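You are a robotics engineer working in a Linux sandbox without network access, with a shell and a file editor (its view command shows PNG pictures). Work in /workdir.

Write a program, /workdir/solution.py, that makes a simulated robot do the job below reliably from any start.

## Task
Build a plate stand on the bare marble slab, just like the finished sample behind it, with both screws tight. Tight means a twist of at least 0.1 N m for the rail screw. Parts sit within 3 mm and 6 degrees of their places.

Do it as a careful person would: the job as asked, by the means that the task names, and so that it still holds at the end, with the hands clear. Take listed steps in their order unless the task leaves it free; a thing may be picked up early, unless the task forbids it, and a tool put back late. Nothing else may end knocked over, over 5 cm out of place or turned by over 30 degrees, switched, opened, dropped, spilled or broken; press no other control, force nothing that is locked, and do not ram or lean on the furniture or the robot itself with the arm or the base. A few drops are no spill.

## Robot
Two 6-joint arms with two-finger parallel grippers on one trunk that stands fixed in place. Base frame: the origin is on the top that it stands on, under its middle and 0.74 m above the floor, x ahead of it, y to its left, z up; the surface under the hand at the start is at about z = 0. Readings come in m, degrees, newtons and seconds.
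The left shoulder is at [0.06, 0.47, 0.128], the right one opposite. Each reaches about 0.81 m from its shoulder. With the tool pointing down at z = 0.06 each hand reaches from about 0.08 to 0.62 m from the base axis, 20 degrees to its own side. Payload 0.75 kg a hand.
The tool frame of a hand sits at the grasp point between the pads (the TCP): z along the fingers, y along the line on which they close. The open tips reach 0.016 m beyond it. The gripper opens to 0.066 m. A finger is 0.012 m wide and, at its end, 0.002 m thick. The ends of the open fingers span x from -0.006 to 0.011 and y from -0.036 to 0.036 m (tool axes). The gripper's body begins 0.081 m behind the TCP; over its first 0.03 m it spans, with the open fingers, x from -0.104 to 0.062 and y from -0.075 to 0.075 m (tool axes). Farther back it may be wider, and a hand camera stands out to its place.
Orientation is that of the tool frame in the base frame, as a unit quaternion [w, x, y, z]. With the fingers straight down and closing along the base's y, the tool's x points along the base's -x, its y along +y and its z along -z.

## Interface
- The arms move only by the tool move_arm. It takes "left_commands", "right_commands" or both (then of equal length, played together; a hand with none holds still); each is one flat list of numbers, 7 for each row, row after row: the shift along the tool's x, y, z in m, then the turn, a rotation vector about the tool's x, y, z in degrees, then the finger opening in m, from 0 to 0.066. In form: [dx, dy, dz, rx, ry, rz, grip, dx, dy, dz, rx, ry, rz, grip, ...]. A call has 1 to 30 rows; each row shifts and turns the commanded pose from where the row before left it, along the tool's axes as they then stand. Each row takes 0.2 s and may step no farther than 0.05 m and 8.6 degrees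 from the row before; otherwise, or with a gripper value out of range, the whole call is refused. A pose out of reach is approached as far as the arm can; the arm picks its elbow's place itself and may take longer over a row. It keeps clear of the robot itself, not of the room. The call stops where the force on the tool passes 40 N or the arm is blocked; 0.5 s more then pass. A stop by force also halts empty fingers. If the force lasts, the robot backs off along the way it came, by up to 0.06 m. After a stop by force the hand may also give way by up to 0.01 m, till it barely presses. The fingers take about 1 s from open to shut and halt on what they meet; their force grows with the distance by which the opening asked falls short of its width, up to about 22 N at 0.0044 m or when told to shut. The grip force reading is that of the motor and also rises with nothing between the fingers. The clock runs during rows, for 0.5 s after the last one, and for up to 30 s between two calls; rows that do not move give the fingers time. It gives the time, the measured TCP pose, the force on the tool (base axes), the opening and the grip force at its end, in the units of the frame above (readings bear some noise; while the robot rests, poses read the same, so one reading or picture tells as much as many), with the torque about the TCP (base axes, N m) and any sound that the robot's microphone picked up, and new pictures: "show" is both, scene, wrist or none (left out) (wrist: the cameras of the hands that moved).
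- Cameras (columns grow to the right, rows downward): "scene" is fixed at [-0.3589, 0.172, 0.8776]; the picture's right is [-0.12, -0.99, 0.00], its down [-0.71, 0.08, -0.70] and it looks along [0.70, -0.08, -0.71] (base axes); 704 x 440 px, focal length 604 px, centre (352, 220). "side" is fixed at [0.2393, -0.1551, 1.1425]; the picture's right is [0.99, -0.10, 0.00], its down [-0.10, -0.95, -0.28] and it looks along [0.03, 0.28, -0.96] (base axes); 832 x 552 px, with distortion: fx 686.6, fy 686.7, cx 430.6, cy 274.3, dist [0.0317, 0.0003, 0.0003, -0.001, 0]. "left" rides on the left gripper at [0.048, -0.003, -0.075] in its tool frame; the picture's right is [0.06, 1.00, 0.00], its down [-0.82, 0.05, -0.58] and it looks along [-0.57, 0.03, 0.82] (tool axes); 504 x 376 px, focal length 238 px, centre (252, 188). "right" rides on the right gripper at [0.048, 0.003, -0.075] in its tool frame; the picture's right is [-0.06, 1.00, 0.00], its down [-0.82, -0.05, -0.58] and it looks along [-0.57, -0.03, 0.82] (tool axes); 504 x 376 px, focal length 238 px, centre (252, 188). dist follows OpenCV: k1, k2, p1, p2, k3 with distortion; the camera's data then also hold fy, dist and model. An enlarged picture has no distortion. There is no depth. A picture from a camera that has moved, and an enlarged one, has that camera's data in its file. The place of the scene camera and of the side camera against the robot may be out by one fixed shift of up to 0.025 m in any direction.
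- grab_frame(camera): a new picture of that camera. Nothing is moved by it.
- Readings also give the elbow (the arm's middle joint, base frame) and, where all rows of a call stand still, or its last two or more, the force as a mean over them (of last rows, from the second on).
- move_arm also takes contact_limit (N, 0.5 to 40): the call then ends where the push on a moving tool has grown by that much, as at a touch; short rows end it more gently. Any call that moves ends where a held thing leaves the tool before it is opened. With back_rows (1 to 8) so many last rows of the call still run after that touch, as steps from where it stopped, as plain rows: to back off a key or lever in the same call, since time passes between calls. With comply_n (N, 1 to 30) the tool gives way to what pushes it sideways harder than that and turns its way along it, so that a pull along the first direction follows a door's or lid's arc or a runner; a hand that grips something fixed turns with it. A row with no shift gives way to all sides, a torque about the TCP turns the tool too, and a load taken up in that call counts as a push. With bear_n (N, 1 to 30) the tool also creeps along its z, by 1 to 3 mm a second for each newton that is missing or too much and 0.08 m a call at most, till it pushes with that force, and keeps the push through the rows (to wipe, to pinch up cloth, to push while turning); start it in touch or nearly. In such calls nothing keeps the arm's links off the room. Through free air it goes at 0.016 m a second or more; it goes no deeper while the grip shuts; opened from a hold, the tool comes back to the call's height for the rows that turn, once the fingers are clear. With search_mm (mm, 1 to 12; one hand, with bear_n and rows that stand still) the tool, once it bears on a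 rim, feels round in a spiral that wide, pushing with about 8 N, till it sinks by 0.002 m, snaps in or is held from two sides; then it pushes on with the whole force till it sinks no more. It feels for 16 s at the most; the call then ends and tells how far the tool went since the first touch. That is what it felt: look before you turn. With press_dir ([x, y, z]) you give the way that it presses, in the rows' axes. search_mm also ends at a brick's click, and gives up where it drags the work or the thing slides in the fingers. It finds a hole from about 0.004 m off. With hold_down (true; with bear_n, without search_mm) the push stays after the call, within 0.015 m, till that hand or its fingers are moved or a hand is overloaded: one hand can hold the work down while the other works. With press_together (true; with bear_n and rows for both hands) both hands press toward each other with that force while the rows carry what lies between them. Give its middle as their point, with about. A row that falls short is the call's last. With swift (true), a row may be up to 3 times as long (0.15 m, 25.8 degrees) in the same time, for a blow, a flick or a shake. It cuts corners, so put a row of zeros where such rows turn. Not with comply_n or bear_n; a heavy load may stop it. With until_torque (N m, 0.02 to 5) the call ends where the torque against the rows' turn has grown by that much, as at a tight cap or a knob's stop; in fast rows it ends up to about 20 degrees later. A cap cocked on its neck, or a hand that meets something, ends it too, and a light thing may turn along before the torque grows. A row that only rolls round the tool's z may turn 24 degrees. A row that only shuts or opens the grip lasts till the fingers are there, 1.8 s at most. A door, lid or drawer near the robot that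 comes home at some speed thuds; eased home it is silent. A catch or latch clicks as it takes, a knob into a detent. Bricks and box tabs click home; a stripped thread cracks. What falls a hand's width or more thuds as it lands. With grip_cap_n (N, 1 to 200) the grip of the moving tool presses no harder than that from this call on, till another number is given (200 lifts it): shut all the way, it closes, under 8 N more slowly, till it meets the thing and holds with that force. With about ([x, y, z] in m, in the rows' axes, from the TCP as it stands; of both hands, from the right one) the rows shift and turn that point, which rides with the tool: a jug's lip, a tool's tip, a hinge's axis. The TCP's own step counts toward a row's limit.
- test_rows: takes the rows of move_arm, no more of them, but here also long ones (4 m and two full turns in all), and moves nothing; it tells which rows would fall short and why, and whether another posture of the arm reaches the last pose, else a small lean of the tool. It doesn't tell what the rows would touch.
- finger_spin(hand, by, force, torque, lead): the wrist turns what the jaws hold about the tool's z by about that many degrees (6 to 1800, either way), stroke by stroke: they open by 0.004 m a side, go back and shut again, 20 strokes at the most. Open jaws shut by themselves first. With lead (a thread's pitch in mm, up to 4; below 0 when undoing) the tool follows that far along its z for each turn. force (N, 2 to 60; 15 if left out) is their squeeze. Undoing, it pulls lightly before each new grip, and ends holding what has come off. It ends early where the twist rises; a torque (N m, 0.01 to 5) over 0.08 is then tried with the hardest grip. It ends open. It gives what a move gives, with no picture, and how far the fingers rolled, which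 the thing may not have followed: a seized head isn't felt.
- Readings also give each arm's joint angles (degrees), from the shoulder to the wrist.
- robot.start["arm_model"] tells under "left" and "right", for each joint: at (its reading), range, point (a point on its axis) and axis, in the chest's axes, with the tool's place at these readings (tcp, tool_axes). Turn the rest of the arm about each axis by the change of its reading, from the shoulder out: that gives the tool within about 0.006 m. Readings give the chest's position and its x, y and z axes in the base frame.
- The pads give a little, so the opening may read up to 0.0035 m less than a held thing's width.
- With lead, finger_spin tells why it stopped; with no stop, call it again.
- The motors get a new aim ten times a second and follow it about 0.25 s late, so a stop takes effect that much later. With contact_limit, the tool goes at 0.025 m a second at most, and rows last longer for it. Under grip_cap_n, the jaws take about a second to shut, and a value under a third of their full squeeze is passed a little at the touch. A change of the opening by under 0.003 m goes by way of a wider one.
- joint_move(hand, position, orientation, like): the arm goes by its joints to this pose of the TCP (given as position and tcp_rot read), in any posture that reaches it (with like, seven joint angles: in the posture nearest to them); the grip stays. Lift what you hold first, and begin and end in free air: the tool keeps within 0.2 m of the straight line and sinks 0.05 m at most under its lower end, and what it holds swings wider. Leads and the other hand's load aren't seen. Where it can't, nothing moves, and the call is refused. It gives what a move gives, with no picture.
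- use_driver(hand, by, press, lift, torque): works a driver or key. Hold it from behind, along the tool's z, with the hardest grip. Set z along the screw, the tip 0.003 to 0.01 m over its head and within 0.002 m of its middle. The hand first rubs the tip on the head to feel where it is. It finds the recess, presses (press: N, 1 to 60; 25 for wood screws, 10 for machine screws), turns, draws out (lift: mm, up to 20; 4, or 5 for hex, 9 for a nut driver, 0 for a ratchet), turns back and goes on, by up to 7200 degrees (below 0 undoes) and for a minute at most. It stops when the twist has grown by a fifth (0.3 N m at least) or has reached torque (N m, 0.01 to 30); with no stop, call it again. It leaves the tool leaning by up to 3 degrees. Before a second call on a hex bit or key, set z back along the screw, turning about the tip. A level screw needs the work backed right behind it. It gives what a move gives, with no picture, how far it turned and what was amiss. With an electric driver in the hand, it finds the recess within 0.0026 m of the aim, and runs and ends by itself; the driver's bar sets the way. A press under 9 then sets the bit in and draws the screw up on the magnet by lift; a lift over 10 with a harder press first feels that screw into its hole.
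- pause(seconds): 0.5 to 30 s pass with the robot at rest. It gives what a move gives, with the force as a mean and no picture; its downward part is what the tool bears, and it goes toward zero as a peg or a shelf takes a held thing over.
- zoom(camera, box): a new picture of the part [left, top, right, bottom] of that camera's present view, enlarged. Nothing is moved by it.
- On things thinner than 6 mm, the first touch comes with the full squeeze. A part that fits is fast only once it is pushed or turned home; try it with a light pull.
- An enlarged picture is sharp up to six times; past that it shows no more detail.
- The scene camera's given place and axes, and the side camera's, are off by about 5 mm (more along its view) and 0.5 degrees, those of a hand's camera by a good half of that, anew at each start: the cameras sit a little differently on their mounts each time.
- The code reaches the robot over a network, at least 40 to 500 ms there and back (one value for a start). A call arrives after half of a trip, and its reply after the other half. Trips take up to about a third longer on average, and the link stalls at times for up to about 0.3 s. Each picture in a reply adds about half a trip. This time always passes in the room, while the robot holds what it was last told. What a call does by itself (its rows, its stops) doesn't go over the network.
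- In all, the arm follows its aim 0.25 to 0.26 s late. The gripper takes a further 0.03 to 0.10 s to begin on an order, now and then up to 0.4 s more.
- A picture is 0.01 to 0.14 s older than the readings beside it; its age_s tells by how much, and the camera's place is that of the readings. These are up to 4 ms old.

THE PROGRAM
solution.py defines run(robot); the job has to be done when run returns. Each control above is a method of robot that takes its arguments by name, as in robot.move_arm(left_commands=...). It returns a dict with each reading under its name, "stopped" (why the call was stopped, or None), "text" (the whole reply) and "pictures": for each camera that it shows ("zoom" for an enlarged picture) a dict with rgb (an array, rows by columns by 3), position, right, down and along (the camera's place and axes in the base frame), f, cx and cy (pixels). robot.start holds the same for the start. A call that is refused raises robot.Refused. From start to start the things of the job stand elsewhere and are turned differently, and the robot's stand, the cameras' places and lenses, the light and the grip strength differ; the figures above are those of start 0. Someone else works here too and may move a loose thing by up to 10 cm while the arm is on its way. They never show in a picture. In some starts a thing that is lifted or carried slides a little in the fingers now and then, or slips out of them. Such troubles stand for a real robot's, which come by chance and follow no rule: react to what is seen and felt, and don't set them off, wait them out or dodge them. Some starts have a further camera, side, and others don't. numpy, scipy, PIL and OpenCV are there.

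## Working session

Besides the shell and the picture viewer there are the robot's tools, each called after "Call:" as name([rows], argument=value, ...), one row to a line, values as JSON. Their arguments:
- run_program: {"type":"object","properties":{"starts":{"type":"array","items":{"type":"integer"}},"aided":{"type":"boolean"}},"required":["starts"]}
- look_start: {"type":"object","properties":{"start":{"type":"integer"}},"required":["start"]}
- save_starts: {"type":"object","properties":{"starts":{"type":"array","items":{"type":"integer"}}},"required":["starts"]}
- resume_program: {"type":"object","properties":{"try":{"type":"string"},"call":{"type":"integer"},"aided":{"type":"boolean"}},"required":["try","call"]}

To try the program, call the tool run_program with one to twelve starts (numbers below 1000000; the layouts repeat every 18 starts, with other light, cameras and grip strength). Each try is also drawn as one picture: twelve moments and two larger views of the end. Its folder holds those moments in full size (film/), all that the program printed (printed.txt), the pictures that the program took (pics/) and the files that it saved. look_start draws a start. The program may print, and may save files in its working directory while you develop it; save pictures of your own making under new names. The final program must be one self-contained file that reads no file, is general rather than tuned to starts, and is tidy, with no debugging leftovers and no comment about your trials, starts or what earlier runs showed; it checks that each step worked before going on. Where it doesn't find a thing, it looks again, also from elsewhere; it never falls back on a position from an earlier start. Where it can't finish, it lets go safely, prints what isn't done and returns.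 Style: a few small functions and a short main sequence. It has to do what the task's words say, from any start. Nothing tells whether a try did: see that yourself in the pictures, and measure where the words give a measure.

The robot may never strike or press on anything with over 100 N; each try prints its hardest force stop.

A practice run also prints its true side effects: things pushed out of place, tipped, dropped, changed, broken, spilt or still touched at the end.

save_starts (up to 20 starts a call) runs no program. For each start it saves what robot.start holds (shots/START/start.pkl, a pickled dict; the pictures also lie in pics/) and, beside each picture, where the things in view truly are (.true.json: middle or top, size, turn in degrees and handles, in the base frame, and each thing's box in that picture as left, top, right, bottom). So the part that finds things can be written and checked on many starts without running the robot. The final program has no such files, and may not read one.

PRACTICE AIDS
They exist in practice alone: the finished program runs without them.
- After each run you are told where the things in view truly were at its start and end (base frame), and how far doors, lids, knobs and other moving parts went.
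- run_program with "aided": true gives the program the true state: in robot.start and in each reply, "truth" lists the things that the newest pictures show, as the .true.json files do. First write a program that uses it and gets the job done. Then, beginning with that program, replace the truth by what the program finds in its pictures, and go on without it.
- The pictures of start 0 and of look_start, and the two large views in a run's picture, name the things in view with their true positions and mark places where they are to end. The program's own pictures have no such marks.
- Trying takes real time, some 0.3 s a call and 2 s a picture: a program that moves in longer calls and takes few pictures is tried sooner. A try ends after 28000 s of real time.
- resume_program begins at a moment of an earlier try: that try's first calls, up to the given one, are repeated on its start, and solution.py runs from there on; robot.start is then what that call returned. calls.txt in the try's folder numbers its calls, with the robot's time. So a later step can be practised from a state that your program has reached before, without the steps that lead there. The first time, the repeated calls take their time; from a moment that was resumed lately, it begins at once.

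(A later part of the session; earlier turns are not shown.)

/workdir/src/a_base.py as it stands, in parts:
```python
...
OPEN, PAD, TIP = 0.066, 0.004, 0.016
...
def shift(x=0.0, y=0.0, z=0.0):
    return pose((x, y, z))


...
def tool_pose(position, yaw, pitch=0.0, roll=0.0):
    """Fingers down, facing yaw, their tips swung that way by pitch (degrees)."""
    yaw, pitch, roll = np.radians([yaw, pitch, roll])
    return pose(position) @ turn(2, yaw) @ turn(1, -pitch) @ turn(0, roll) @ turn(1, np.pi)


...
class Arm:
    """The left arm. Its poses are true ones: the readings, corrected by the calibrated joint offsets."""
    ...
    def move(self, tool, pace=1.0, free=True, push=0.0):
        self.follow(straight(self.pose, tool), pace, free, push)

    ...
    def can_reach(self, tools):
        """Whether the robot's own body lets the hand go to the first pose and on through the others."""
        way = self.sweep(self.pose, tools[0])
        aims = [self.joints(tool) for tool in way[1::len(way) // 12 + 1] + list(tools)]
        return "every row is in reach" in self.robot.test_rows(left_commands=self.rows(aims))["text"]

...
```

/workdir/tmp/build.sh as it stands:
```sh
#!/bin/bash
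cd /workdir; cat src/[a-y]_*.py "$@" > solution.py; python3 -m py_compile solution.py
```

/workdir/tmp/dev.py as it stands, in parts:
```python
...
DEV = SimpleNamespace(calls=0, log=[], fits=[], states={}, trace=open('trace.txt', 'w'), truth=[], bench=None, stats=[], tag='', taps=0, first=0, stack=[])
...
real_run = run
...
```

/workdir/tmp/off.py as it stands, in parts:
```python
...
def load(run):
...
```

```bash
cd /workdir; cat src/f_parts.py src/h_job.py
```

```text
# ---------------------------------------------------------------- taking a part

IN_HOLE = np.array([0.0008, 0.0008, 0.002, 0.04, 0.04, 0.02])


def sight(part, view, spread=IN_HOLE):
    """Corrects a part's seat on its base from a view; tells whether it was seen there."""
    fit = Fit(view, above(part.edges, part.seat, part.base.top), part.pose, spread, (8, 6, 4, 2, 2))
    if fit.share > 0.38:
        part.settle(part.base, fit.pose)
    return fit.share > 0.38


def placing(bench, part, grip, room):
    """The least awkward way to hold a part at its home with a grip: (strain, turn about its axis)."""
    body, options = hand_points(part.gap), []
    for angle in part.turns:
        tool = part.support.pose @ part.home @ turn(2, angle) @ grip
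        others = [tool @ shift(z=-NEAR_BY), shift(z=part.entry + 0.03) @ tool]
        options.append((bench.strain(room, body, tool, others), angle))
    return min(options)


def choose_grip(bench, part):
    """The turn about its axis and the grip that make both taking and placing a part least awkward."""
    room, body, options = bench.room(without=part), hand_points(part.gap), []
    for rank, grip in enumerate(part.grips):
        later = (placing(bench, part, grip, room)[0] if part.support else 0) + 0.15 * rank
        for spin in part.spins if later < np.inf else ():
            tool = part.pose @ turn(2, spin) @ grip
            others = [tool @ shift(z=-NEAR_BY), tool @ shift(z=-NEAR_BY / 2), shift(z=0.03) @ tool]
            options.append((later + part.askew * spin**2 + bench.strain(room, body, tool, others), spin, rank, [others[0], tool, others[2]]))
    for strain, spin, rank, tools in sorted(options, key=lambda option: option[0])[:40]:
        if strain < np.inf and bench.arm.can_reach(tools):
            return turn(2, spin), part.grips[rank]
    raise Trouble("the hand can't get at the " + part.name)


def locate(bench, part):
    """Corrects the place of a loose part from a new picture."""
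    view, root = bench.arm.look(), part.root
    seen = refit(bench, view, root, FLAT, root.alias * np.array([0, 1, -1]))
    if seen and root is not part and part.name != "screw":
        seen = sight(part, view)
    if not seen:
        root.base = None
        raise Trouble("the " + part.name + " is not where it was")


def fetch(bench, part):
    """Takes up a part, after looking at it from afar and from near by."""
    arm = bench.arm
    if not part.root.base:
        survey(bench, [part.root])
    spin, grip = choose_grip(bench, part)

    def grasp():
        return part.pose @ spin @ grip

    arm.grip = OPEN
    bench.travel(within_reach(backed_off(grasp(), HIGH)), HIGH - 0.02)
    locate(bench, part)
    if norm(arm.pose[:3, 3] - grasp()[:3, 3]) > NEAR_BY + 0.025:
        arm.grip = part.gap + 0.015 if part.gap < 0.05 else OPEN
        arm.move(grasp() @ shift(z=-NEAR_BY))
        locate(bench, part)
    arm.fingers(part.gap)
    arm.move(grasp() @ shift(z=-0.02), 0.6)
    arm.move(grasp(), 0.3)
    if norm(arm.miss(grasp(), (0, 0, 0))) > 0.0045:
        raise Trouble("the fingers met something beside the " + part.name)
    arm.fingers(0)
    if abs(arm.opening - part.width) > 0.002 + 0.05 * part.width * bool(part.askew):
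        raise Trouble("the fingers missed the " + part.name)
    if part.home is None:
        part.home = levelled(part.pose)
    part.grip = grip
    part.settle(arm, part.pose @ spin)
    part.seat = pose(apply(part.seat, grip[:3, 3]) * (1, 0, 1)) @ inv(spin @ grip if part.askew else grip)
    arm.move(shift(z=0.025) @ arm.pose, 0.25, free=False)


# ---------------------------------------------------------------- putting it in its place

def inspect(part, view):
    """Finds how a part sits in the fingers, in which it may have swung; tells whether it was seen."""
    seats = [shift(PAD) @ turn(1, angle) @ shift(-PAD) @ part.seat for angle in (0, 0.07, -0.07, 0.15, -0.15)]
    model = above(part.edges, inv(part.support.pose) @ part.pose, part.support.top) if part.support else part.edges
    fit, seat = max(((Fit(view, moved(model, seat), view.arm.pose, part.play), seat) for seat in seats),
                    key=lambda pair: pair[0].count)
    if fit.share > 0.35:
        part.settle(view.arm, fit.pose @ seat)
    return fit.share > 0.35


def lower(arm, part, target):
    """Lowers a part step by step till it is home or meets something; tells whether it has gone in."""
    arm.move(target(part.entry + 0.005), 0.4)
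    for step, height in enumerate(np.linspace(part.entry - 0.005, -0.001, int(part.entry / 0.006) + 1)):
        arm.move(target(height), 0.2, free=False)
        if part.swings and step == 0:
            inspect(part, arm.look())
        if part.height > height + 0.0028:
            break
    return part.height < part.entry - 0.005


def insert(bench, part):
    """Brings the held part into its place, trying a little farther round each time that it lands on the rim."""
    arm, nudge = bench.arm, np.eye(4)
    angle = placing(bench, part, inv(part.seat), bench.room())[1]

    def target(height):
        return part.support.pose @ part.home @ shift(z=height) @ nudge @ turn(2, angle) @ inv(part.seat)

    if part.swings:
        bench.travel(within_reach(part.support.pose @ part.home @ part.vantage), LOW)
        refit(bench, arm.look(), part.support)
    bench.travel(target(part.entry + 0.022), LOW)
    for attempt in range(16):
        view = arm.look()
        refit(bench, view, part.support)
        if not inspect(part, arm.zoom(view, part.pose[:3, 3]) if part.name == "screw" else view):
            raise Trouble("the " + part.name + " is not seen in the fingers")
        nudge = turn(2, 2.4 * attempt) @ shift(0.0004 * np.sqrt(max(attempt - 1, 0))) @ turn(2, -2.4 * attempt)
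        if lower(arm, part, target):
            return
        if part.slender and abs(part.height - part.entry) > 0.002:
            part.seat = part.seat @ shift(z=part.entry - part.height)
        arm.move(shift(z=0.015) @ arm.pose, 0.4)
    raise Trouble("the " + part.name + " does not go into its place")


def survey_home(bench, part):
    arm = bench.arm
    if part.vantage is not None:
        arm.grip = OPEN
        bench.travel(within_reach(part.support.pose @ part.home @ part.vantage))
    view = arm.look()
    refit(bench, view, part.support)
    return view


def check(bench, part):
    """Looks at a part that was put in its place; gives how it stands relative to its home."""
    if not sight(part, survey_home(bench, part), np.maximum(IN_HOLE, 0.002)):
        raise Trouble("the " + part.name + " is not seen in its place")
    return inv(part.home) @ part.seat


def let_go(arm, part):
    arm.fingers(part.gap)
    arm.move(arm.pose @ shift(z=-0.02), 0.4, free=False)
    arm.grip = min(OPEN, part.gap + 0.015)
    arm.move(arm.pose @ shift(z=0.02 - NEAR_BY))


def release(bench, part):
    """Lets go of a part and looks whether it is home."""
    part.base, part.seat = part.support, part.home
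    let_go(bench.arm, part)
    if norm(check(bench, part)[:3, 3]) > 0.003:
        raise Trouble("the " + part.name + " is not home")
    part.placed = True


# ---------------------------------------------------------------- the job

def back_off(bench):
    """Gets the hand into free air after something went wrong."""
    arm, part = bench.arm, bench.held
    if part and arm.opening < part.width - 0.003:
        part.base = part = None
    if not part:
        arm.fingers(min(OPEN, arm.opening + 0.012))
    arm.move(shift(z=0.03) @ arm.pose, 0.4, free=False)
    arm.anchor()


def mount(bench, part):
    """Takes a part to its place."""
    if part.base is not bench.arm:
        fetch(bench, part)
    insert(bench, part)
    release(bench, part)


def attempt(step, bench, *parts, tries=5):
    """Does a step, and goes back over it if it did not work."""
    for tries_left in range(tries - 1, -1, -1):
        try:
            return step(bench, *parts)
        except Trouble as trouble:
            if not tries_left:
                raise
            print("Trying again:", trouble)
            back_off(bench)


def run(robot):
    try:
        park_right_arm(robot)
        bench = Bench(Arm(robot))
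        study_slab(bench)
        survey(bench, [bench.beaker, *bench.rails, bench.block])
        for part in (bench.beaker, *bench.rails, *bench.screws):
            attempt(mount, bench, part)
        attempt(tighten, bench)
        for peg in bench.pegs:
            attempt(mount, bench, peg)
        bench.travel(OVERVIEWS[0][2], HIGH)
    except Trouble as trouble:
        print("Not done:", trouble)
```

```bash
cd /workdir; cat src/g_driver.py; cat tmp/dev.py
```

```text
# ---------------------------------------------------------------- the screwdriver

PRESS, TWIST, LIFT = 12.0, 0.25, 0.009  # the push in N, the twist in N m, and the lift for turning back
STROKE = (135, -140)  # the wrist's roll in degrees: three quarters of a turn and the cross's play


def take_driver(bench):
    """Takes up the screwdriver. If it lies too far off for a straight grip, it is first set down nearer."""
    arm, driver = bench.arm, bench.driver
    for _ in range(3):
        fetch(bench, driver)
        if abs(driver.tip[1]) < 0.008:
            return
        bench.travel(shift(y=0.08, z=-0.024) @ arm.pose)
        driver.base = None
        let_go(arm, driver)
    raise Trouble("the hand can't get a straight grip on the screwdriver")


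def swing_upright(bench):
    """Swings the screwdriver in the fingers till it points along them, with its tip set against a rail."""
    arm, driver = bench.arm, bench.driver
    middle, (x, _, z) = driver.middle, driver.tip - driver.middle
    start, end = np.arctan2(-x, z), middle[0] / driver.hold

    def tool(lean, back=0.0):
        length, level = (np.interp(lean, (start - 0.25, start), ends)
                         for ends in ((driver.hold, np.hypot(x, z)), (0.027, 0.02)))
        place = (RAIL_X[1] - RAIL[0] / 2 - 0.0025 - back - length * np.sin(lean), 0.05, level + length * np.cos(lean))
        return bench.slab.pose @ tool_pose(place, 0) @ pose(-middle)

    bench.travel(tool(start, 0.025), LOW)
    arm.move(tool(start), 0.3, free=False)
    arm.follow([tool(lean) for lean in np.linspace(start, end - 0.015, 12)], 0.3, free=False)
    driver.point_at(np.array([0, 0, middle[2] + driver.hold]))
    arm.move(shift(z=0.025) @ tool(end, 0.015), 0.3, free=False)


def find_tip(bench):
    """Finds the tip in the hand, as the end of a bar that is darker than the bare table behind it."""
    arm, driver, area, cell = bench.arm, bench.driver, (-0.03, -0.03, 0.03, 0.03), 0.00025
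    x, y = kernel_grid(0.01, cell, 0)
    x += 0.0025
    beyond = np.hypot(np.maximum(x, 0), y) - 0.0027
    inside, outside = beyond < -0.0004, abs(beyond - 0.00125) < 0.00075
    for place in (0.08, 0.0, 0.14):
        bench.travel(bench.slab.pose @ tool_pose((-0.125, place, 0.05 + driver.tip[2]), -45), LOW)
        view = arm.zoom(arm.look(), apply(arm.pose, driver.tip))
        drawn, valid = plan(view, np.log(view.bright + 0.01), driver.tip[2], area, cell, arm.pose)
        steps = np.array([correlate(drawn, (outside & side) / (outside & side).sum() - (inside & side) / (inside & side).sum())
                          for side in ((x < 0) & (y < 0), (x < 0) & (y > 0), x > 0.7 * abs(y))])
        scores = np.pad((steps.min(0) + steps.mean(0))[45:-45, 45:-45], 45)
        (score, tip), (rival, _) = peaks([scores], [0], area, cell, 2, 0.008)
        if score > max(0.4, 1.3 * rival):
            return driver.point_at(np.r_[tip[:2, 3], driver.tip[2]])
    raise Trouble("the tip of the screwdriver is not seen")


def over(bench, screw, height, roll, aside=0.0):
    """The pose with the tip at a height over the rail at a screw, and the wrist rolled so many degrees."""
    point = apply(screw.support.pose, (0, RAIL_END + aside, RAIL[2] + height))
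    ahead = np.degrees(np.arctan2(*(point - SHOULDER)[1::-1]))
    return tool_pose(point, ahead + roll) @ pose(-bench.driver.tip)


def set_down(bench, screw, height, aside=0.0):
    """Lowers the tip from a height till it bears on something; gives its height there."""
    for _ in range(6):
        tool = over(bench, screw, height, STROKE[0], aside)
        bench.arm.move(tool, 0.2, free=False, push=PRESS)
        sunk = -bench.arm.miss(tool, bench.driver.tip)[2]
        height -= sunk
        if sunk < 0.001:
            return height
    raise Trouble("the tip of the screwdriver meets nothing")


def gauge(bench, screw):
    """Measures where the tip is in the hand: across by eye, and along the line of sight by touching the rail."""
    arm, driver, aside = bench.arm, bench.driver, -0.014
    find_tip(bench)
    bench.travel(over(bench, screw, 0.025, STROKE[0], aside), LOW)
    refit(bench, arm.look(), screw.support)
    longer, sight_line = set_down(bench, screw, 0.002, aside), driver.tip - arm.mount[:3, 3]
    driver.point_at(driver.tip + longer * sight_line / sight_line[2])
    arm.move(over(bench, screw, 0.02, STROKE[0], aside), 0.4, free=False)
    if driver.slid > 0.017:
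        raise Trouble("the screwdriver has slid far in the fingers")


def feels_tight(bench, screw, height):
    """Turns on a little; tells whether the wrist then bears the twist of a tight screw."""
    arm = bench.arm
    for roll in arm.roll - np.arange(6, 25, 4):
        arm.follow([over(bench, screw, height, roll)], free=False, push=PRESS)
        if arm.reply["left_wrist_torque"][2] > TWIST:
            return True
    return False


def stroke(bench, screw, height):
    """Sets the tip into a screw and turns it as far as the wrist goes; gives the tip's height over the rail after it."""
    arm = bench.arm
    arm.follow([over(bench, screw, height + LIFT, roll) for roll in np.linspace(arm.roll, STROKE[0], 30)],
               3, free=False, swift=True)
    height = min(height, set_down(bench, screw, height))
    if height > 0.0005:
        try:
            arm.follow([over(bench, screw, height, roll) for roll in np.linspace(*STROKE, 40)],
                       free=False, push=PRESS, until_torque=TWIST)
        except Trouble:
            screw.tight = feels_tight(bench, screw, height)
        height += arm.miss(over(bench, screw, height, arm.roll), bench.driver.tip)[2]
    arm.move(over(bench, screw, height + LIFT, arm.roll), 0.4, free=False)
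    if not arm.anchored:
        arm.anchor()
    return height


def drive(bench, screw):
    """Turns a screw stroke by stroke till it is tight. After a stroke that gained nothing the tip is measured anew."""
    arm = bench.arm
    for _ in range(8):
        gauge(bench, screw)
        height, opening = 0.009, arm.opening
        for _ in range(12):
            before, height = height, stroke(bench, screw, height)
            if screw.tight:
                screw.home = screw.seat = screw.home @ shift(z=-screw.travel)
                return
            if not 0.0005 < height < before or abs(arm.opening - opening) > 0.0005:
                break
    raise Trouble("a screw does not come tight")


def first_free(bench, ways):
    """The first of some lists of tool poses that the hand can go through."""
    room, body = bench.room(), hand_points(bench.driver.gap)
    for tools in ways:
        if bench.strain(room, body, tools[-1], tools) < np.inf:
            return tools
    raise Trouble("the screwdriver can't be put back")


def put_back(bench):
    """Swings the screwdriver back by lowering it about its tip, and lays it where it lay, or as near as can be reached."""
    arm, driver = bench.arm, bench.driver
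    grip, length, slope = shift(y=driver.slid) @ driver.grip, driver.hold + driver.slid, np.arcsin(driver.axis[2, 2])
    rest, = first_free(bench, ([shift(y=0.0015 * abs(angle)) @ driver.home @ driver.centre @ turn(2, np.radians(angle))
                                @ inv(driver.centre) @ grip] for angle in sorted(range(-20, 21, 2), key=abs)))
    lying = rest @ inv(grip)
    arc = [pose(lying[:3, :3] @ [0, np.cos(angle) - np.cos(slope), np.sin(angle) - np.sin(slope)] * length) @ rest
           for angle in np.linspace(np.arcsin(-grip[2, 2]) + 0.05, slope + 0.015, 12)]
    arc = first_free(bench, ([shift(y=y) @ tool for tool in arc] for y in np.arange(0, 0.15, 0.01)))
    bench.travel(arc[0], LOW)
    arm.follow(arc, 0.3, free=False)
    arm.move(shift(z=0.003) @ rest, 0.4, free=False)
    arm.move(rest, 0.2, free=False)
    driver.base = None
    let_go(arm, driver)
    survey(bench, [driver])


def tighten(bench):
    """Tightens the screws with the screwdriver, and puts it back."""
    driver = bench.driver
    if bench.held:
        put_back(bench)
    take_driver(bench)
    swing_upright(bench)
    for screw in bench.screws:
        if not screw.tight:
            drive(bench, screw)
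    put_back(bench)
    off = to_vector(inv(driver.home @ driver.centre) @ driver.pose @ driver.centre)
    if norm(off[:3]) > 0.045 or norm(off[3:]) > np.radians(27):
        raise Trouble("the screwdriver is not back in its place")




# ======== development tracing
import pickle, time, traceback
np.set_printoptions(suppress=True, linewidth=220, precision=1)
DEV = SimpleNamespace(calls=0, log=[], fits=[], states={}, trace=open('trace.txt', 'w'), truth=[], bench=None, stats=[], tag='', taps=0, first=0, stack=[])
def T(*a): print(DEV.calls, *a, file=DEV.trace, flush=True)
def mm(v): return (np.array(v) * 1000).round(1)
def vec(M): e = to_vector(M); return np.r_[e[:3] * 1000, np.degrees(e[3:])].round(1)
class Spy:
    def __init__(s, robot):
        s.r = robot; s.start = robot.start; s.Refused = robot.Refused; DEV.truth = robot.start.get('truth', [])
    def __getattr__(s, name):
        def call(**k):
            try: r = getattr(s.r, name)(**k)
            except Exception as e:
                T('REFUSED', name, e); raise
            DEV.calls += 1
            if r.get('truth'): DEV.truth = r['truth']
            DEV.log.append((name, k, {a: b for a, b in r.items() if a != 'pictures'}))
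            extra = [l for l in r['text'].split('\n') if not l.startswith(('clock', 'left_', 'right_', 'chest', 'left joints allow', 'every row'))]
            if extra: T('   !', name, ' / '.join(extra)[:260], 'F', r.get('left_ft_force'))
            return r
        return call
def nearest(part):
    c = [t for t in DEV.truth if part.name in t['name'].split()[-1]]
    if not c or not DEV.bench.slab.base or part.root.base is None: return ''
    p = apply(DEV.W, part.pose[:3, 3]); t = min(c, key=lambda t: norm(np.array(t['centre'][:2]) - p[:2]))
    return 'true %s z%s tilt %s yaw %s' % (mm(t['centre'][:2]), mm(t['foot_top_z']), t['tilt'], t['yaw'])
def save_state(b):
    things = [b.slab, b.block, *b.parts, b.driver]; a = b.arm
    code = lambda base: None if base is None else 'T' if base is TABLE else 'A' if base is a else things.index(base)
    DEV.states[DEV.calls] = dict(arm={k: np.array(getattr(a, k)).tolist() for k in ('offsets', 'mount', 'stand', 'trim', 'aim', 'grip')}, W=DEV.W.tolist(),
                                 things=[(code(t.base), None if t.seat is None else t.seat.tolist(), {k: (v.tolist() if isinstance(v, np.ndarray) else v) for k, v in vars(t).items() if k in ('placed', 'tight', 'home', 'grip')}) for t in things])
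def wrap(name, before=None, after=None, owner=None):
    f = getattr(owner, name) if owner else globals()[name]
    def g(*a, **k):
        if before: before(*a, **k)
        DEV.stack.append(name)
        try: r = f(*a, **k)
        except Trouble as e:
            if not hasattr(e, 'told'): e.told = 1; T('TROUBLE in', name, ':', e); DEV.stats.append('!%d' % DEV.calls)
            raise
        finally: DEV.stack.pop()
        if after: after(r, *a, **k)
        return r
    setattr(owner, name, g) if owner else globals().__setitem__(name, g)
def fit_done(r, fit, view, model, guess, *a, **k):
    DEV.fits.append(dict(call=view.call, where='/'.join(DEV.stack[-2:]), edges=np.float32(model(inv(fit.placed)[:3, 3])), clear=np.packbits(view.clear) if 'refit' in DEV.stack[-1:] else None, placed=fit.placed, count=fit.count, share=fit.share, guess=inv(view.camera) @ guess))
    DEV.last = fit
def view_made(r, view, arm, picture): view.call = DEV.calls; DEV.log[-1][2]['view'] = dict(camera=view.camera, f=view.f, centre=view.centre, mount=arm.mount, opening=arm.opening, q=arm.q)
def slab_known(r, b):
    DEV.bench = b; a = b.arm; DEV.W = np.eye(4); T('calibrated', np.degrees(a.offsets), vec(b.slab.pose), 'misfit %.2f n %d' % DEV.misfit)
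def surveyed(r, b, things):
    T('survey', *['%s %s' % (t.name, vec(t.pose)[[0, 1, 5]]) for t in things])
    c = [t for t in DEV.truth if t['name'] == 'rail screw']
    if len(things) > 1 and c: DEV.W = shift(*(0.35, 0) if np.mean([t['centre'][0] for t in c]) > 0.15 else (0.25, 0.05 * (c[0]['centre'][1] > 0.14))) @ inv(b.slab.pose)
def mounting(b, part): DEV.bench = b; save_state(b); DEV.taps = 0; T('=== mount', part.name, b.parts.index(part))
def moved_arm(r, arm, tool, *a, **k):
    p = DEV.bench and DEV.bench.held
    if p and DEV.stack[-1:] == ['lower']:
        H = inv(p.support.pose @ p.home); T('     to', mm(apply(H @ tool @ p.seat, p.foot) - p.foot), 'at', mm(apply(H @ p.pose, p.foot) - p.foot), 'F', arm.reply['left_ft_force'], 'op', mm(arm.opening))
def lowered(r, arm, part, target): DEV.taps += 1; T('   lower', r, mm(part.height))
def refitted(r, b, view, thing, *a):
    f = max(DEV.fits[-(3 if len(a) > 1 else 1):], key=lambda f: f['count'])
    T('   refit', thing.name, r, f['count'], '%.2f' % f['share'], vec(inv(f['guess']) @ f['placed']))
def inspecting(part, view): DEV.seat = part.seat
def inspected(r, part, view):
    f = max([f for f in DEV.fits if f['call'] == view.call and 'inspect' in f['where']], key=lambda f: f['count'])
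    T('   in hand', r, f['count'], '%.2f' % f['share'], vec(inv(DEV.seat) @ part.seat), mm(part.seat[:3, 3]), nearest(part))
def sighted(r, part, view, *a): T('   sight', r, DEV.last.count, '%.2f' % DEV.last.share, vec(inv(part.home) @ part.seat if part.base is part.support else part.seat), nearest(part))
def chosen(r, b, part): T('   grip', [k for k, G in enumerate(part.grips) if G is r[1]], 'spin %.0f' % np.degrees(heading(r[0])), 'q', np.degrees(inverse(part.pose @ r[0] @ r[1])))
wrap('__init__', after=fit_done, owner=Fit); wrap('__init__', after=view_made, owner=View)
wrap('calibrate', after=lambda r, arm, fits, n: setattr(DEV, 'misfit', (r[1], len(fits))))
wrap('study_slab', after=slab_known); wrap('survey', after=surveyed)
wrap('mount', mounting, lambda r, b, p: DEV.stats.append(p.name[0] + str(DEV.taps)))
wrap('lower', after=lowered); wrap('refit', after=refitted); wrap('inspect', inspecting, inspected); wrap('sight', after=sighted); wrap('move', after=moved_arm, owner=Arm); wrap('check')
wrap('choose_grip', after=chosen)
wrap('locate')
wrap('fetch', after=lambda r, b, p: T('   holding op', mm(b.arm.opening), b.arm.reply['left_gripper_force']))
def tipped(r, b): T('   tip', mm(b.driver.tip), nearest(b.driver))
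def followed(r, arm, tools, *a, **k):
    if k.get('push'): T('     push tip', mm(arm.miss(tools[-1], DEV.bench.driver.tip)), 'z', mm(apply(arm.pose, DEV.bench.driver.tip)[2]), 'q5 %.0f' % np.degrees(arm.q[5]), 'Mz', arm.reply['left_wrist_torque'][2], 'op', mm(arm.opening))
def step_of(name):
    def before(b, *a): DEV.bench = b; save_state(b); T('===', name)
    return before
def peaked(r, *a):
    if DEV.stack[-1:] == ['find_tip']: T('   tip scores', ['%.2f' % s for s, p in r])
wrap('stroke', after=lambda r, b, s, h: T('   stroke', mm(r), s.tight, nearest(s))); wrap('gauge', after=lambda r, b, s: T('   gauged', mm(b.driver.tip))); wrap('peaks', after=peaked); wrap('find_tip', after=tipped); wrap('follow', after=followed, owner=Arm)
for name in ('take_driver', 'swing_upright', 'put_back'): wrap(name, step_of(name))
wrap('drive', step_of('drive'), lambda r, b, s: DEV.stats.append('T'))
wrap('insert'); wrap('release'); wrap('back_off')
real_run = run
def resumed(robot):
    arm = Arm.__new__(Arm); arm.robot, arm.anchored = robot, True
    for k, v in ST['arm'].items(): setattr(arm, k, np.array(v) if k != 'grip' else v)
    arm.take(robot.start); b = Bench(arm); things = [b.slab, b.block, *b.parts, b.driver]; DEV.W = np.array(ST['W']); DEV.bench = b
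    for t, (base, seat, placed) in zip(things, ST['things']):
        t.base = None if base is None else TABLE if base == 'T' else arm if base == 'A' else things[base]
        t.seat = None if seat is None else np.array(seat); [setattr(t, k, np.array(v) if isinstance(v, list) else v) for k, v in (placed if isinstance(placed, dict) else {'placed': placed}).items()]
    return b
def run(robot):
    t0 = time.time(); robot = Spy(robot)
    try: experiment(robot) if 'experiment' in globals() else real_run(robot)
    except Exception: T(traceback.format_exc()); print(traceback.format_exc()[-150:])
    print(' '.join(DEV.stats), '| %d calls %.0f s' % (DEV.calls, time.time() - t0))
    pickle.dump(dict(log=DEV.log, fits=DEV.fits, states=DEV.states), open('log.pkl', 'wb'))
```

```bash
cd /workdir; ls shots | head -40; ls shots/9 shots/9/pics; python3 - <<'E'
import json,glob
for s in range(18):
    f=glob.glob(f'shots/{s}/pics/*scene*.true.json')
    if not f: continue
    t=json.load(open(f[0]))
    t=t if isinstance(t,list) else t.get('things',t)
    if s==9: 
        for x in t: print({k:v for k,v in x.items() if k!='box'})
E
```

```text
0
1
10
11
12
13
14
15
16
17
2
3
4
5
6
7
8
9
shots/9:
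pics
start.pkl

shots/9/pics:
000_left.json
000_left.png
000_left.true.json
000_right.json
000_right.png
000_right.true.json
000_scene.json
000_scene.png
000_scene.true.json
000_side.json
000_side.png
000_side.true.json
{'name': 'beech rail', 'centre': [0.312, 0.397, 0.01], 'size': [0.23, 0.022, 0.02], 'yaw': -97.0, 'tilt': 0, 'foot_top_z': [0.0, 0.02]}
{'name': 'short peg', 'centre': [0.075, 0.361, 0.039], 'size': [0.01, 0.01, 0.065], 'yaw': 91.0, 'tilt': 0, 'foot_top_z': [0.006, 0.071]}
{'name': 'short peg', 'centre': [0.075, 0.325, 0.039], 'size': [0.01, 0.01, 0.065], 'yaw': 91.0, 'tilt': 0, 'foot_top_z': [0.006, 0.071]}
{'name': 'short peg', 'centre': [0.075, 0.289, 0.039], 'size': [0.01, 0.01, 0.065], 'yaw': 91.0, 'tilt': 0, 'foot_top_z': [0.006, 0.071]}
{'name': 'short peg', 'centre': [0.076, 0.253, 0.039], 'size': [0.01, 0.01, 0.065], 'yaw': 91.0, 'tilt': 0, 'foot_top_z': [0.006, 0.071]}
{'name': 'short peg', 'centre': [0.076, 0.217, 0.039], 'size': [0.01, 0.01, 0.065], 'yaw': 91.0, 'tilt': 0, 'foot_top_z': [0.006, 0.071]}
{'name': 'beech rail', 'centre': [0.402, 0.431, 0.01], 'size': [0.23, 0.022, 0.02], 'yaw': -92.0, 'tilt': 0, 'foot_top_z': [0.0, 0.02]}
{'name': 'long peg', 'centre': [0.123, 0.361, 0.059], 'size': [0.01, 0.01, 0.105], 'yaw': 91.0, 'tilt': 0, 'foot_top_z': [0.006, 0.111]}
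{'name': 'long peg', 'centre': [0.123, 0.325, 0.059], 'size': [0.01, 0.01, 0.105], 'yaw': 91.0, 'tilt': 0, 'foot_top_z': [0.006, 0.111]}
{'name': 'long peg', 'centre': [0.123, 0.289, 0.059], 'size': [0.01, 0.01, 0.105], 'yaw': 91.0, 'tilt': 0, 'foot_top_z': [0.006, 0.111]}
{'name': 'long peg', 'centre': [0.124, 0.253, 0.059], 'size': [0.01, 0.01, 0.105], 'yaw': 91.0, 'tilt': 0, 'foot_top_z': [0.006, 0.111]}
{'name': 'long peg', 'centre': [0.124, 0.217, 0.059], 'size': [0.01, 0.01, 0.105], 'yaw': 91.0, 'tilt': 0, 'foot_top_z': [0.006, 0.111]}
{'name': 'cutlery beaker', 'centre': [0.389, 0.232, 0.043], 'size': [0.05, 0.05, 0.085], 'yaw': -122.0, 'tilt': 0, 'foot_top_z': [0.0, 0.085]}
{'name': 'rail screw', 'centre': [0.077, 0.177, 0.022], 'size': [0.011, 0.011, 0.032], 'yaw': 91.0, 'tilt': 0, 'foot_top_z': [0.006, 0.038]}
{'name': 'rail screw', 'centre': [0.125, 0.177, 0.022], 'size': [0.011, 0.011, 0.032], 'yaw': 91.0, 'tilt': 0, 'foot_top_z': [0.006, 0.038]}
{'name': 'filter bowl', 'centre': [0.26, -0.482, 0.08], 'size': [0.059, 0.059, 0.102], 'yaw': 13.0, 'tilt': 0, 'foot_top_z': [0.029, 0.132]}
```

```bash
cd /workdir; ls runs | tail -30; ls runs/035_start9; cat tmp/e14.py; cat tmp/ed.py; cat tmp/mkst.py
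```

```text
021_start0
022_start0
022_start4
022_start9
023_start0
023_start13
023_start2
023_start4
023_start7
023_start9
024_start0
024_start2
024_start4
025_start2
025_start4
026_start0
026_start13
026_start2
026_start4
026_start7
026_start9
027_start7
028_start7
029_start7
030_start7
031_start7
032_start7
033_start7
034_start7
035_start9
calls.txt
film
film.png
log.pkl
pics
printed.txt
res.pkl
solution.py
trace.txt
def experiment(robot):
    arm = Arm(robot); arm.move(tool_pose((0.2, 0.3, 0.2), -60)); res = []
    for p in ((0.075, 0.361, 0.056), (0.075, 0.345, 0.056), (0.075, 0.325, 0.056), (0.061, 0.277, 0.056), (0.085, 0.135, 0.056), (0.092, 0.095, 0.045)):
        print(p)
        for pitch in ((-30, -15, 0, 12, 25, 35, 45, 55) if p[1] > 0.33 else (0, 25)):
            line = ''
            for yaw in range(-180, 180, 15):
                t = tool_pose(p, yaw, pitch) @ shift(-PAD); tools = [t @ shift(z=-0.05), t, shift(z=0.03) @ t]
                if not all(map(reachable, tools)): line += ' '; continue
                ok = arm.can_reach(tools); text = DEV.log[-1][2]['text']; res.append((p, yaw, pitch, ok, text))
                line += 'Y' if ok else 'b' if 'body' in text else '.'
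            print('%4d |%s|' % (pitch, line))
    pickle.dump(res, open('res.pkl', 'wb'))
def sub(f,a,b,n=1):
    s=open(f).read(); assert a in s,(f,a); open(f,'w').write(s.replace(a,b) if n==0 else s.replace(a,b,n))
def cut(f,a,b,new=''):
    s=open(f).read(); i=s.index(a); j=s.index(b,i) if b else len(s); open(f,'w').write(s[:i]+new+s[j:])
A,B,C,D,E,F='src/a_base.py','src/b_vision.py','src/c_things.py','src/d_motion.py','src/e_survey.py','src/f_parts.py'; G,H='src/g_driver.py','src/h_job.py'
import sys,pickle
run,call=sys.argv[1:3]; S=pickle.load(open(f'runs/{run}/log.pkl','rb'))['states']
call=int(call) if call!='last' else max(S); open('tmp/st_now.py','w').write('ST = '+repr(S[call])+'\n'); print(run,'call',call,'of',sorted(S))
```

View /workdir/shots/9/pics/000_scene.png

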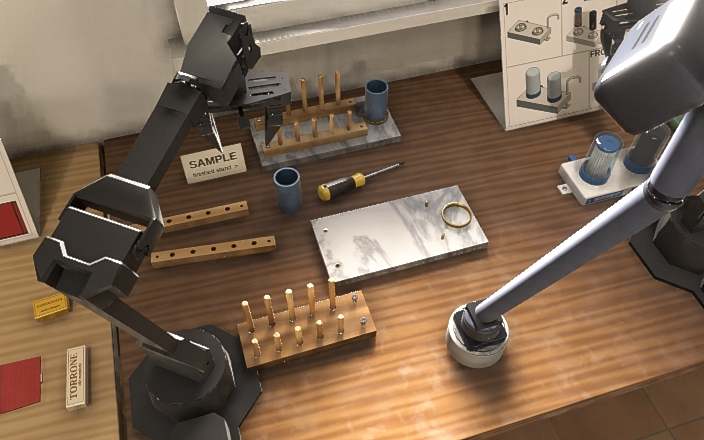

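```bash
cd /workdir; cat runs/035_start9/printed.txt | head -60; python3 - <<'E'
import pickle
r=pickle.load(open('runs/035_start9/res.pkl','rb'))
import collections
seen=set()
for p,yaw,pitch,ok,text in r:
    if p[1]>0.35 and pitch in (0,25) and yaw%45==0: print(p,yaw,pitch,text[:420].replace('\n',' / '))
E
```

```text
(0.075, 0.361, 0.056)
 -30 |bbbbbbbbbbbbbbbbbb   bbb|
 -15 |bbbbbbbbbbbbbbbbbbbbbbbb|
   0 |bbbbbbbbbbbbbbbbbb  bbbb|
  12 |bbbbbbbbbbbbbbbbbb  bbbb|
  25 |bbbbbbbbbbbbbbbbb    bbb|
  35 |bbbbbb  b bbbbbbb    bbb|
  45 |bbbbb      bbbbb      bb|
  55 |bbbbb      bbbb        b|
(0.075, 0.345, 0.056)
 -30 |bbbbbbYYYbbbbbbbbbb bbbb|
 -15 |bbbbbbYYbbbbbbbbbbbbbbbb|
   0 |bbbbbbbYbbbbbbbbbb  bbbb|
  12 |bbbbbbbbbbbbbbbbbb  bbbb|
  25 |bbbbbbbbbbbbbbbbb    bbb|
  35 |bbbbbb   bbbbbbbb    bbb|
  45 |bbbbb     bbbbbb      bb|
  55 |bbbbb      bbbbb      bb|
(0.075, 0.325, 0.056)
   0 |bbbbbYYYYYbbbbbbbb  Ybbb|
  25 |bbbbbbbbbbbbbbbbY   YYYb|
(0.061, 0.277, 0.056)
   0 |YYYYYYYYYYYYYYYYYY YYYYY|
  25 |YYYYYYYYYYYYYYYYY   YYYY|
(0.085, 0.135, 0.056)
   0 |YYYYYYYYYYYYYYYYYY  YYYY|
  25 |YYYYYYYYYYYYYYYYYY  YYYY|
(0.092, 0.095, 0.045)
   0 |YYYYYYYYYYYYYYYYYY  YYYY|
  25 |YYYYYYYYYYYYYYYYYY  YYYY|
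 | 478 calls 313 s
(0.075, 0.361, 0.056) -180 0 left hand would fall short: row 12, 13 (row 12: the arm would meet the robot's body; short by 0.048 m and 1.0 degrees; no clear posture reaches the last pose from here)
(0.075, 0.361, 0.056) -135 0 left hand would fall short: row 10, 11 (row 10: the arm would meet the robot's body; short by 0.05 m and 0.0 degrees; no clear posture reaches the last pose from here)
(0.075, 0.361, 0.056) -90 0 left hand would fall short: row 8 (row 8: the arm would meet the robot's body; short by 0.049 m and 0.0 degrees; no clear posture reaches the last pose from here)
(0.075, 0.361, 0.056) -45 0 left hand would fall short: row 11 (row 11: the arm would meet the robot's body; short by 0.05 m and 0.0 degrees; no clear posture reaches the last pose from here)
(0.075, 0.361, 0.056) 0 0 left hand would fall short: row 13 (row 13: the arm would meet the robot's body; short by 0.049 m and 0.0 degrees; no clear posture reaches the last pose from here)
(0.075, 0.361, 0.056) 45 0 left hand would fall short: row 14, 15 (row 14: the arm would meet the robot's body; short by 0.048 m and 0.0 degrees; no clear posture reaches the last pose from here)
(0.075, 0.361, 0.056) 135 0 left hand would fall short: row 14, 15 (row 14: the arm would meet the robot's body; short by 0.048 m and 0.0 degrees; no clear posture reaches the last pose from here)
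(0.075, 0.361, 0.056) -180 25 left hand would fall short: row 12, 13, 14, 15 (row 12: the arm would meet the robot's body; short by 0.005 m and 4.0 degrees; no clear posture reaches the last pose from here)
(0.075, 0.361, 0.056) -135 25 left hand would fall short: row 10, 11, 12, 13 (row 10: the arm would meet the robot's body; short by 0.014 m and 7.0 degrees; no clear posture reaches the last pose from here)
(0.075, 0.361, 0.056) -90 25 left hand would fall short: row 10, 11, 12 (row 10: the arm would meet the robot's body; short by 0.015 m and 4.0 degrees; no clear posture reaches the last pose from here)
(0.075, 0.361, 0.056) -45 25 left hand would fall short: row 9, 10, 11, 12 (row 9: the arm would meet the robot's body; short by 0.004 m and 1.0 degrees; no clear posture reaches the last pose from here)
(0.075, 0.361, 0.056) 0 25 left hand would fall short: row 11, 12 (row 11: the arm would meet the robot's body; short by 0.006 m and 4.0 degrees; no clear posture reaches the last pose from here)
(0.075, 0.361, 0.056) 45 25 left hand would fall short: row 12, 13, 14, 15 (row 12: the arm would meet the robot's body; short by 0.005 m and 4.0 degrees; no clear posture reaches the last pose from here)
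(0.075, 0.361, 0.056) 135 25 left hand would fall short: row 13, 14 (row 13: the arm would meet the robot's body; short by 0.049 m and 0.0 degrees; no clear posture reaches the last pose from here)
```

```bash
cd /workdir; cat > tmp/e15.py <<'E'
def experiment(robot):
    if not any(t['name'] == 'short peg' and t['centre'][1] > 0.35 and t['centre'][0] < 0.08 for t in DEV.truth): return real_run(robot)
    arm = Arm(robot); arm.move(tool_pose((0.2, 0.3, 0.2), -60)); res = []
    for z in (0.064, 0.072, 0.078):
        p = (0.075, 0.361, z); print(p)
        for pitch in (-45, -30, -15, 0, 12):
          for roll in (-20, 0, 20):
            line = ''
            for yaw in range(-135, -14, 15):
                t = tool_pose(p, yaw, pitch, roll) @ shift(-PAD); tools = [t @ shift(z=-0.05), t, shift(z=0.03) @ t]
                if not all(map(reachable, tools)): line += ' '; continue
                ok = arm.can_reach(tools); line += 'Y' if ok else '.'
            if 'Y' in line: print('%4d %4d |%s|' % (pitch, roll, line))
E
tmp/build.sh tmp/dev.py tmp/e15.py
```

```text
(no output)
```

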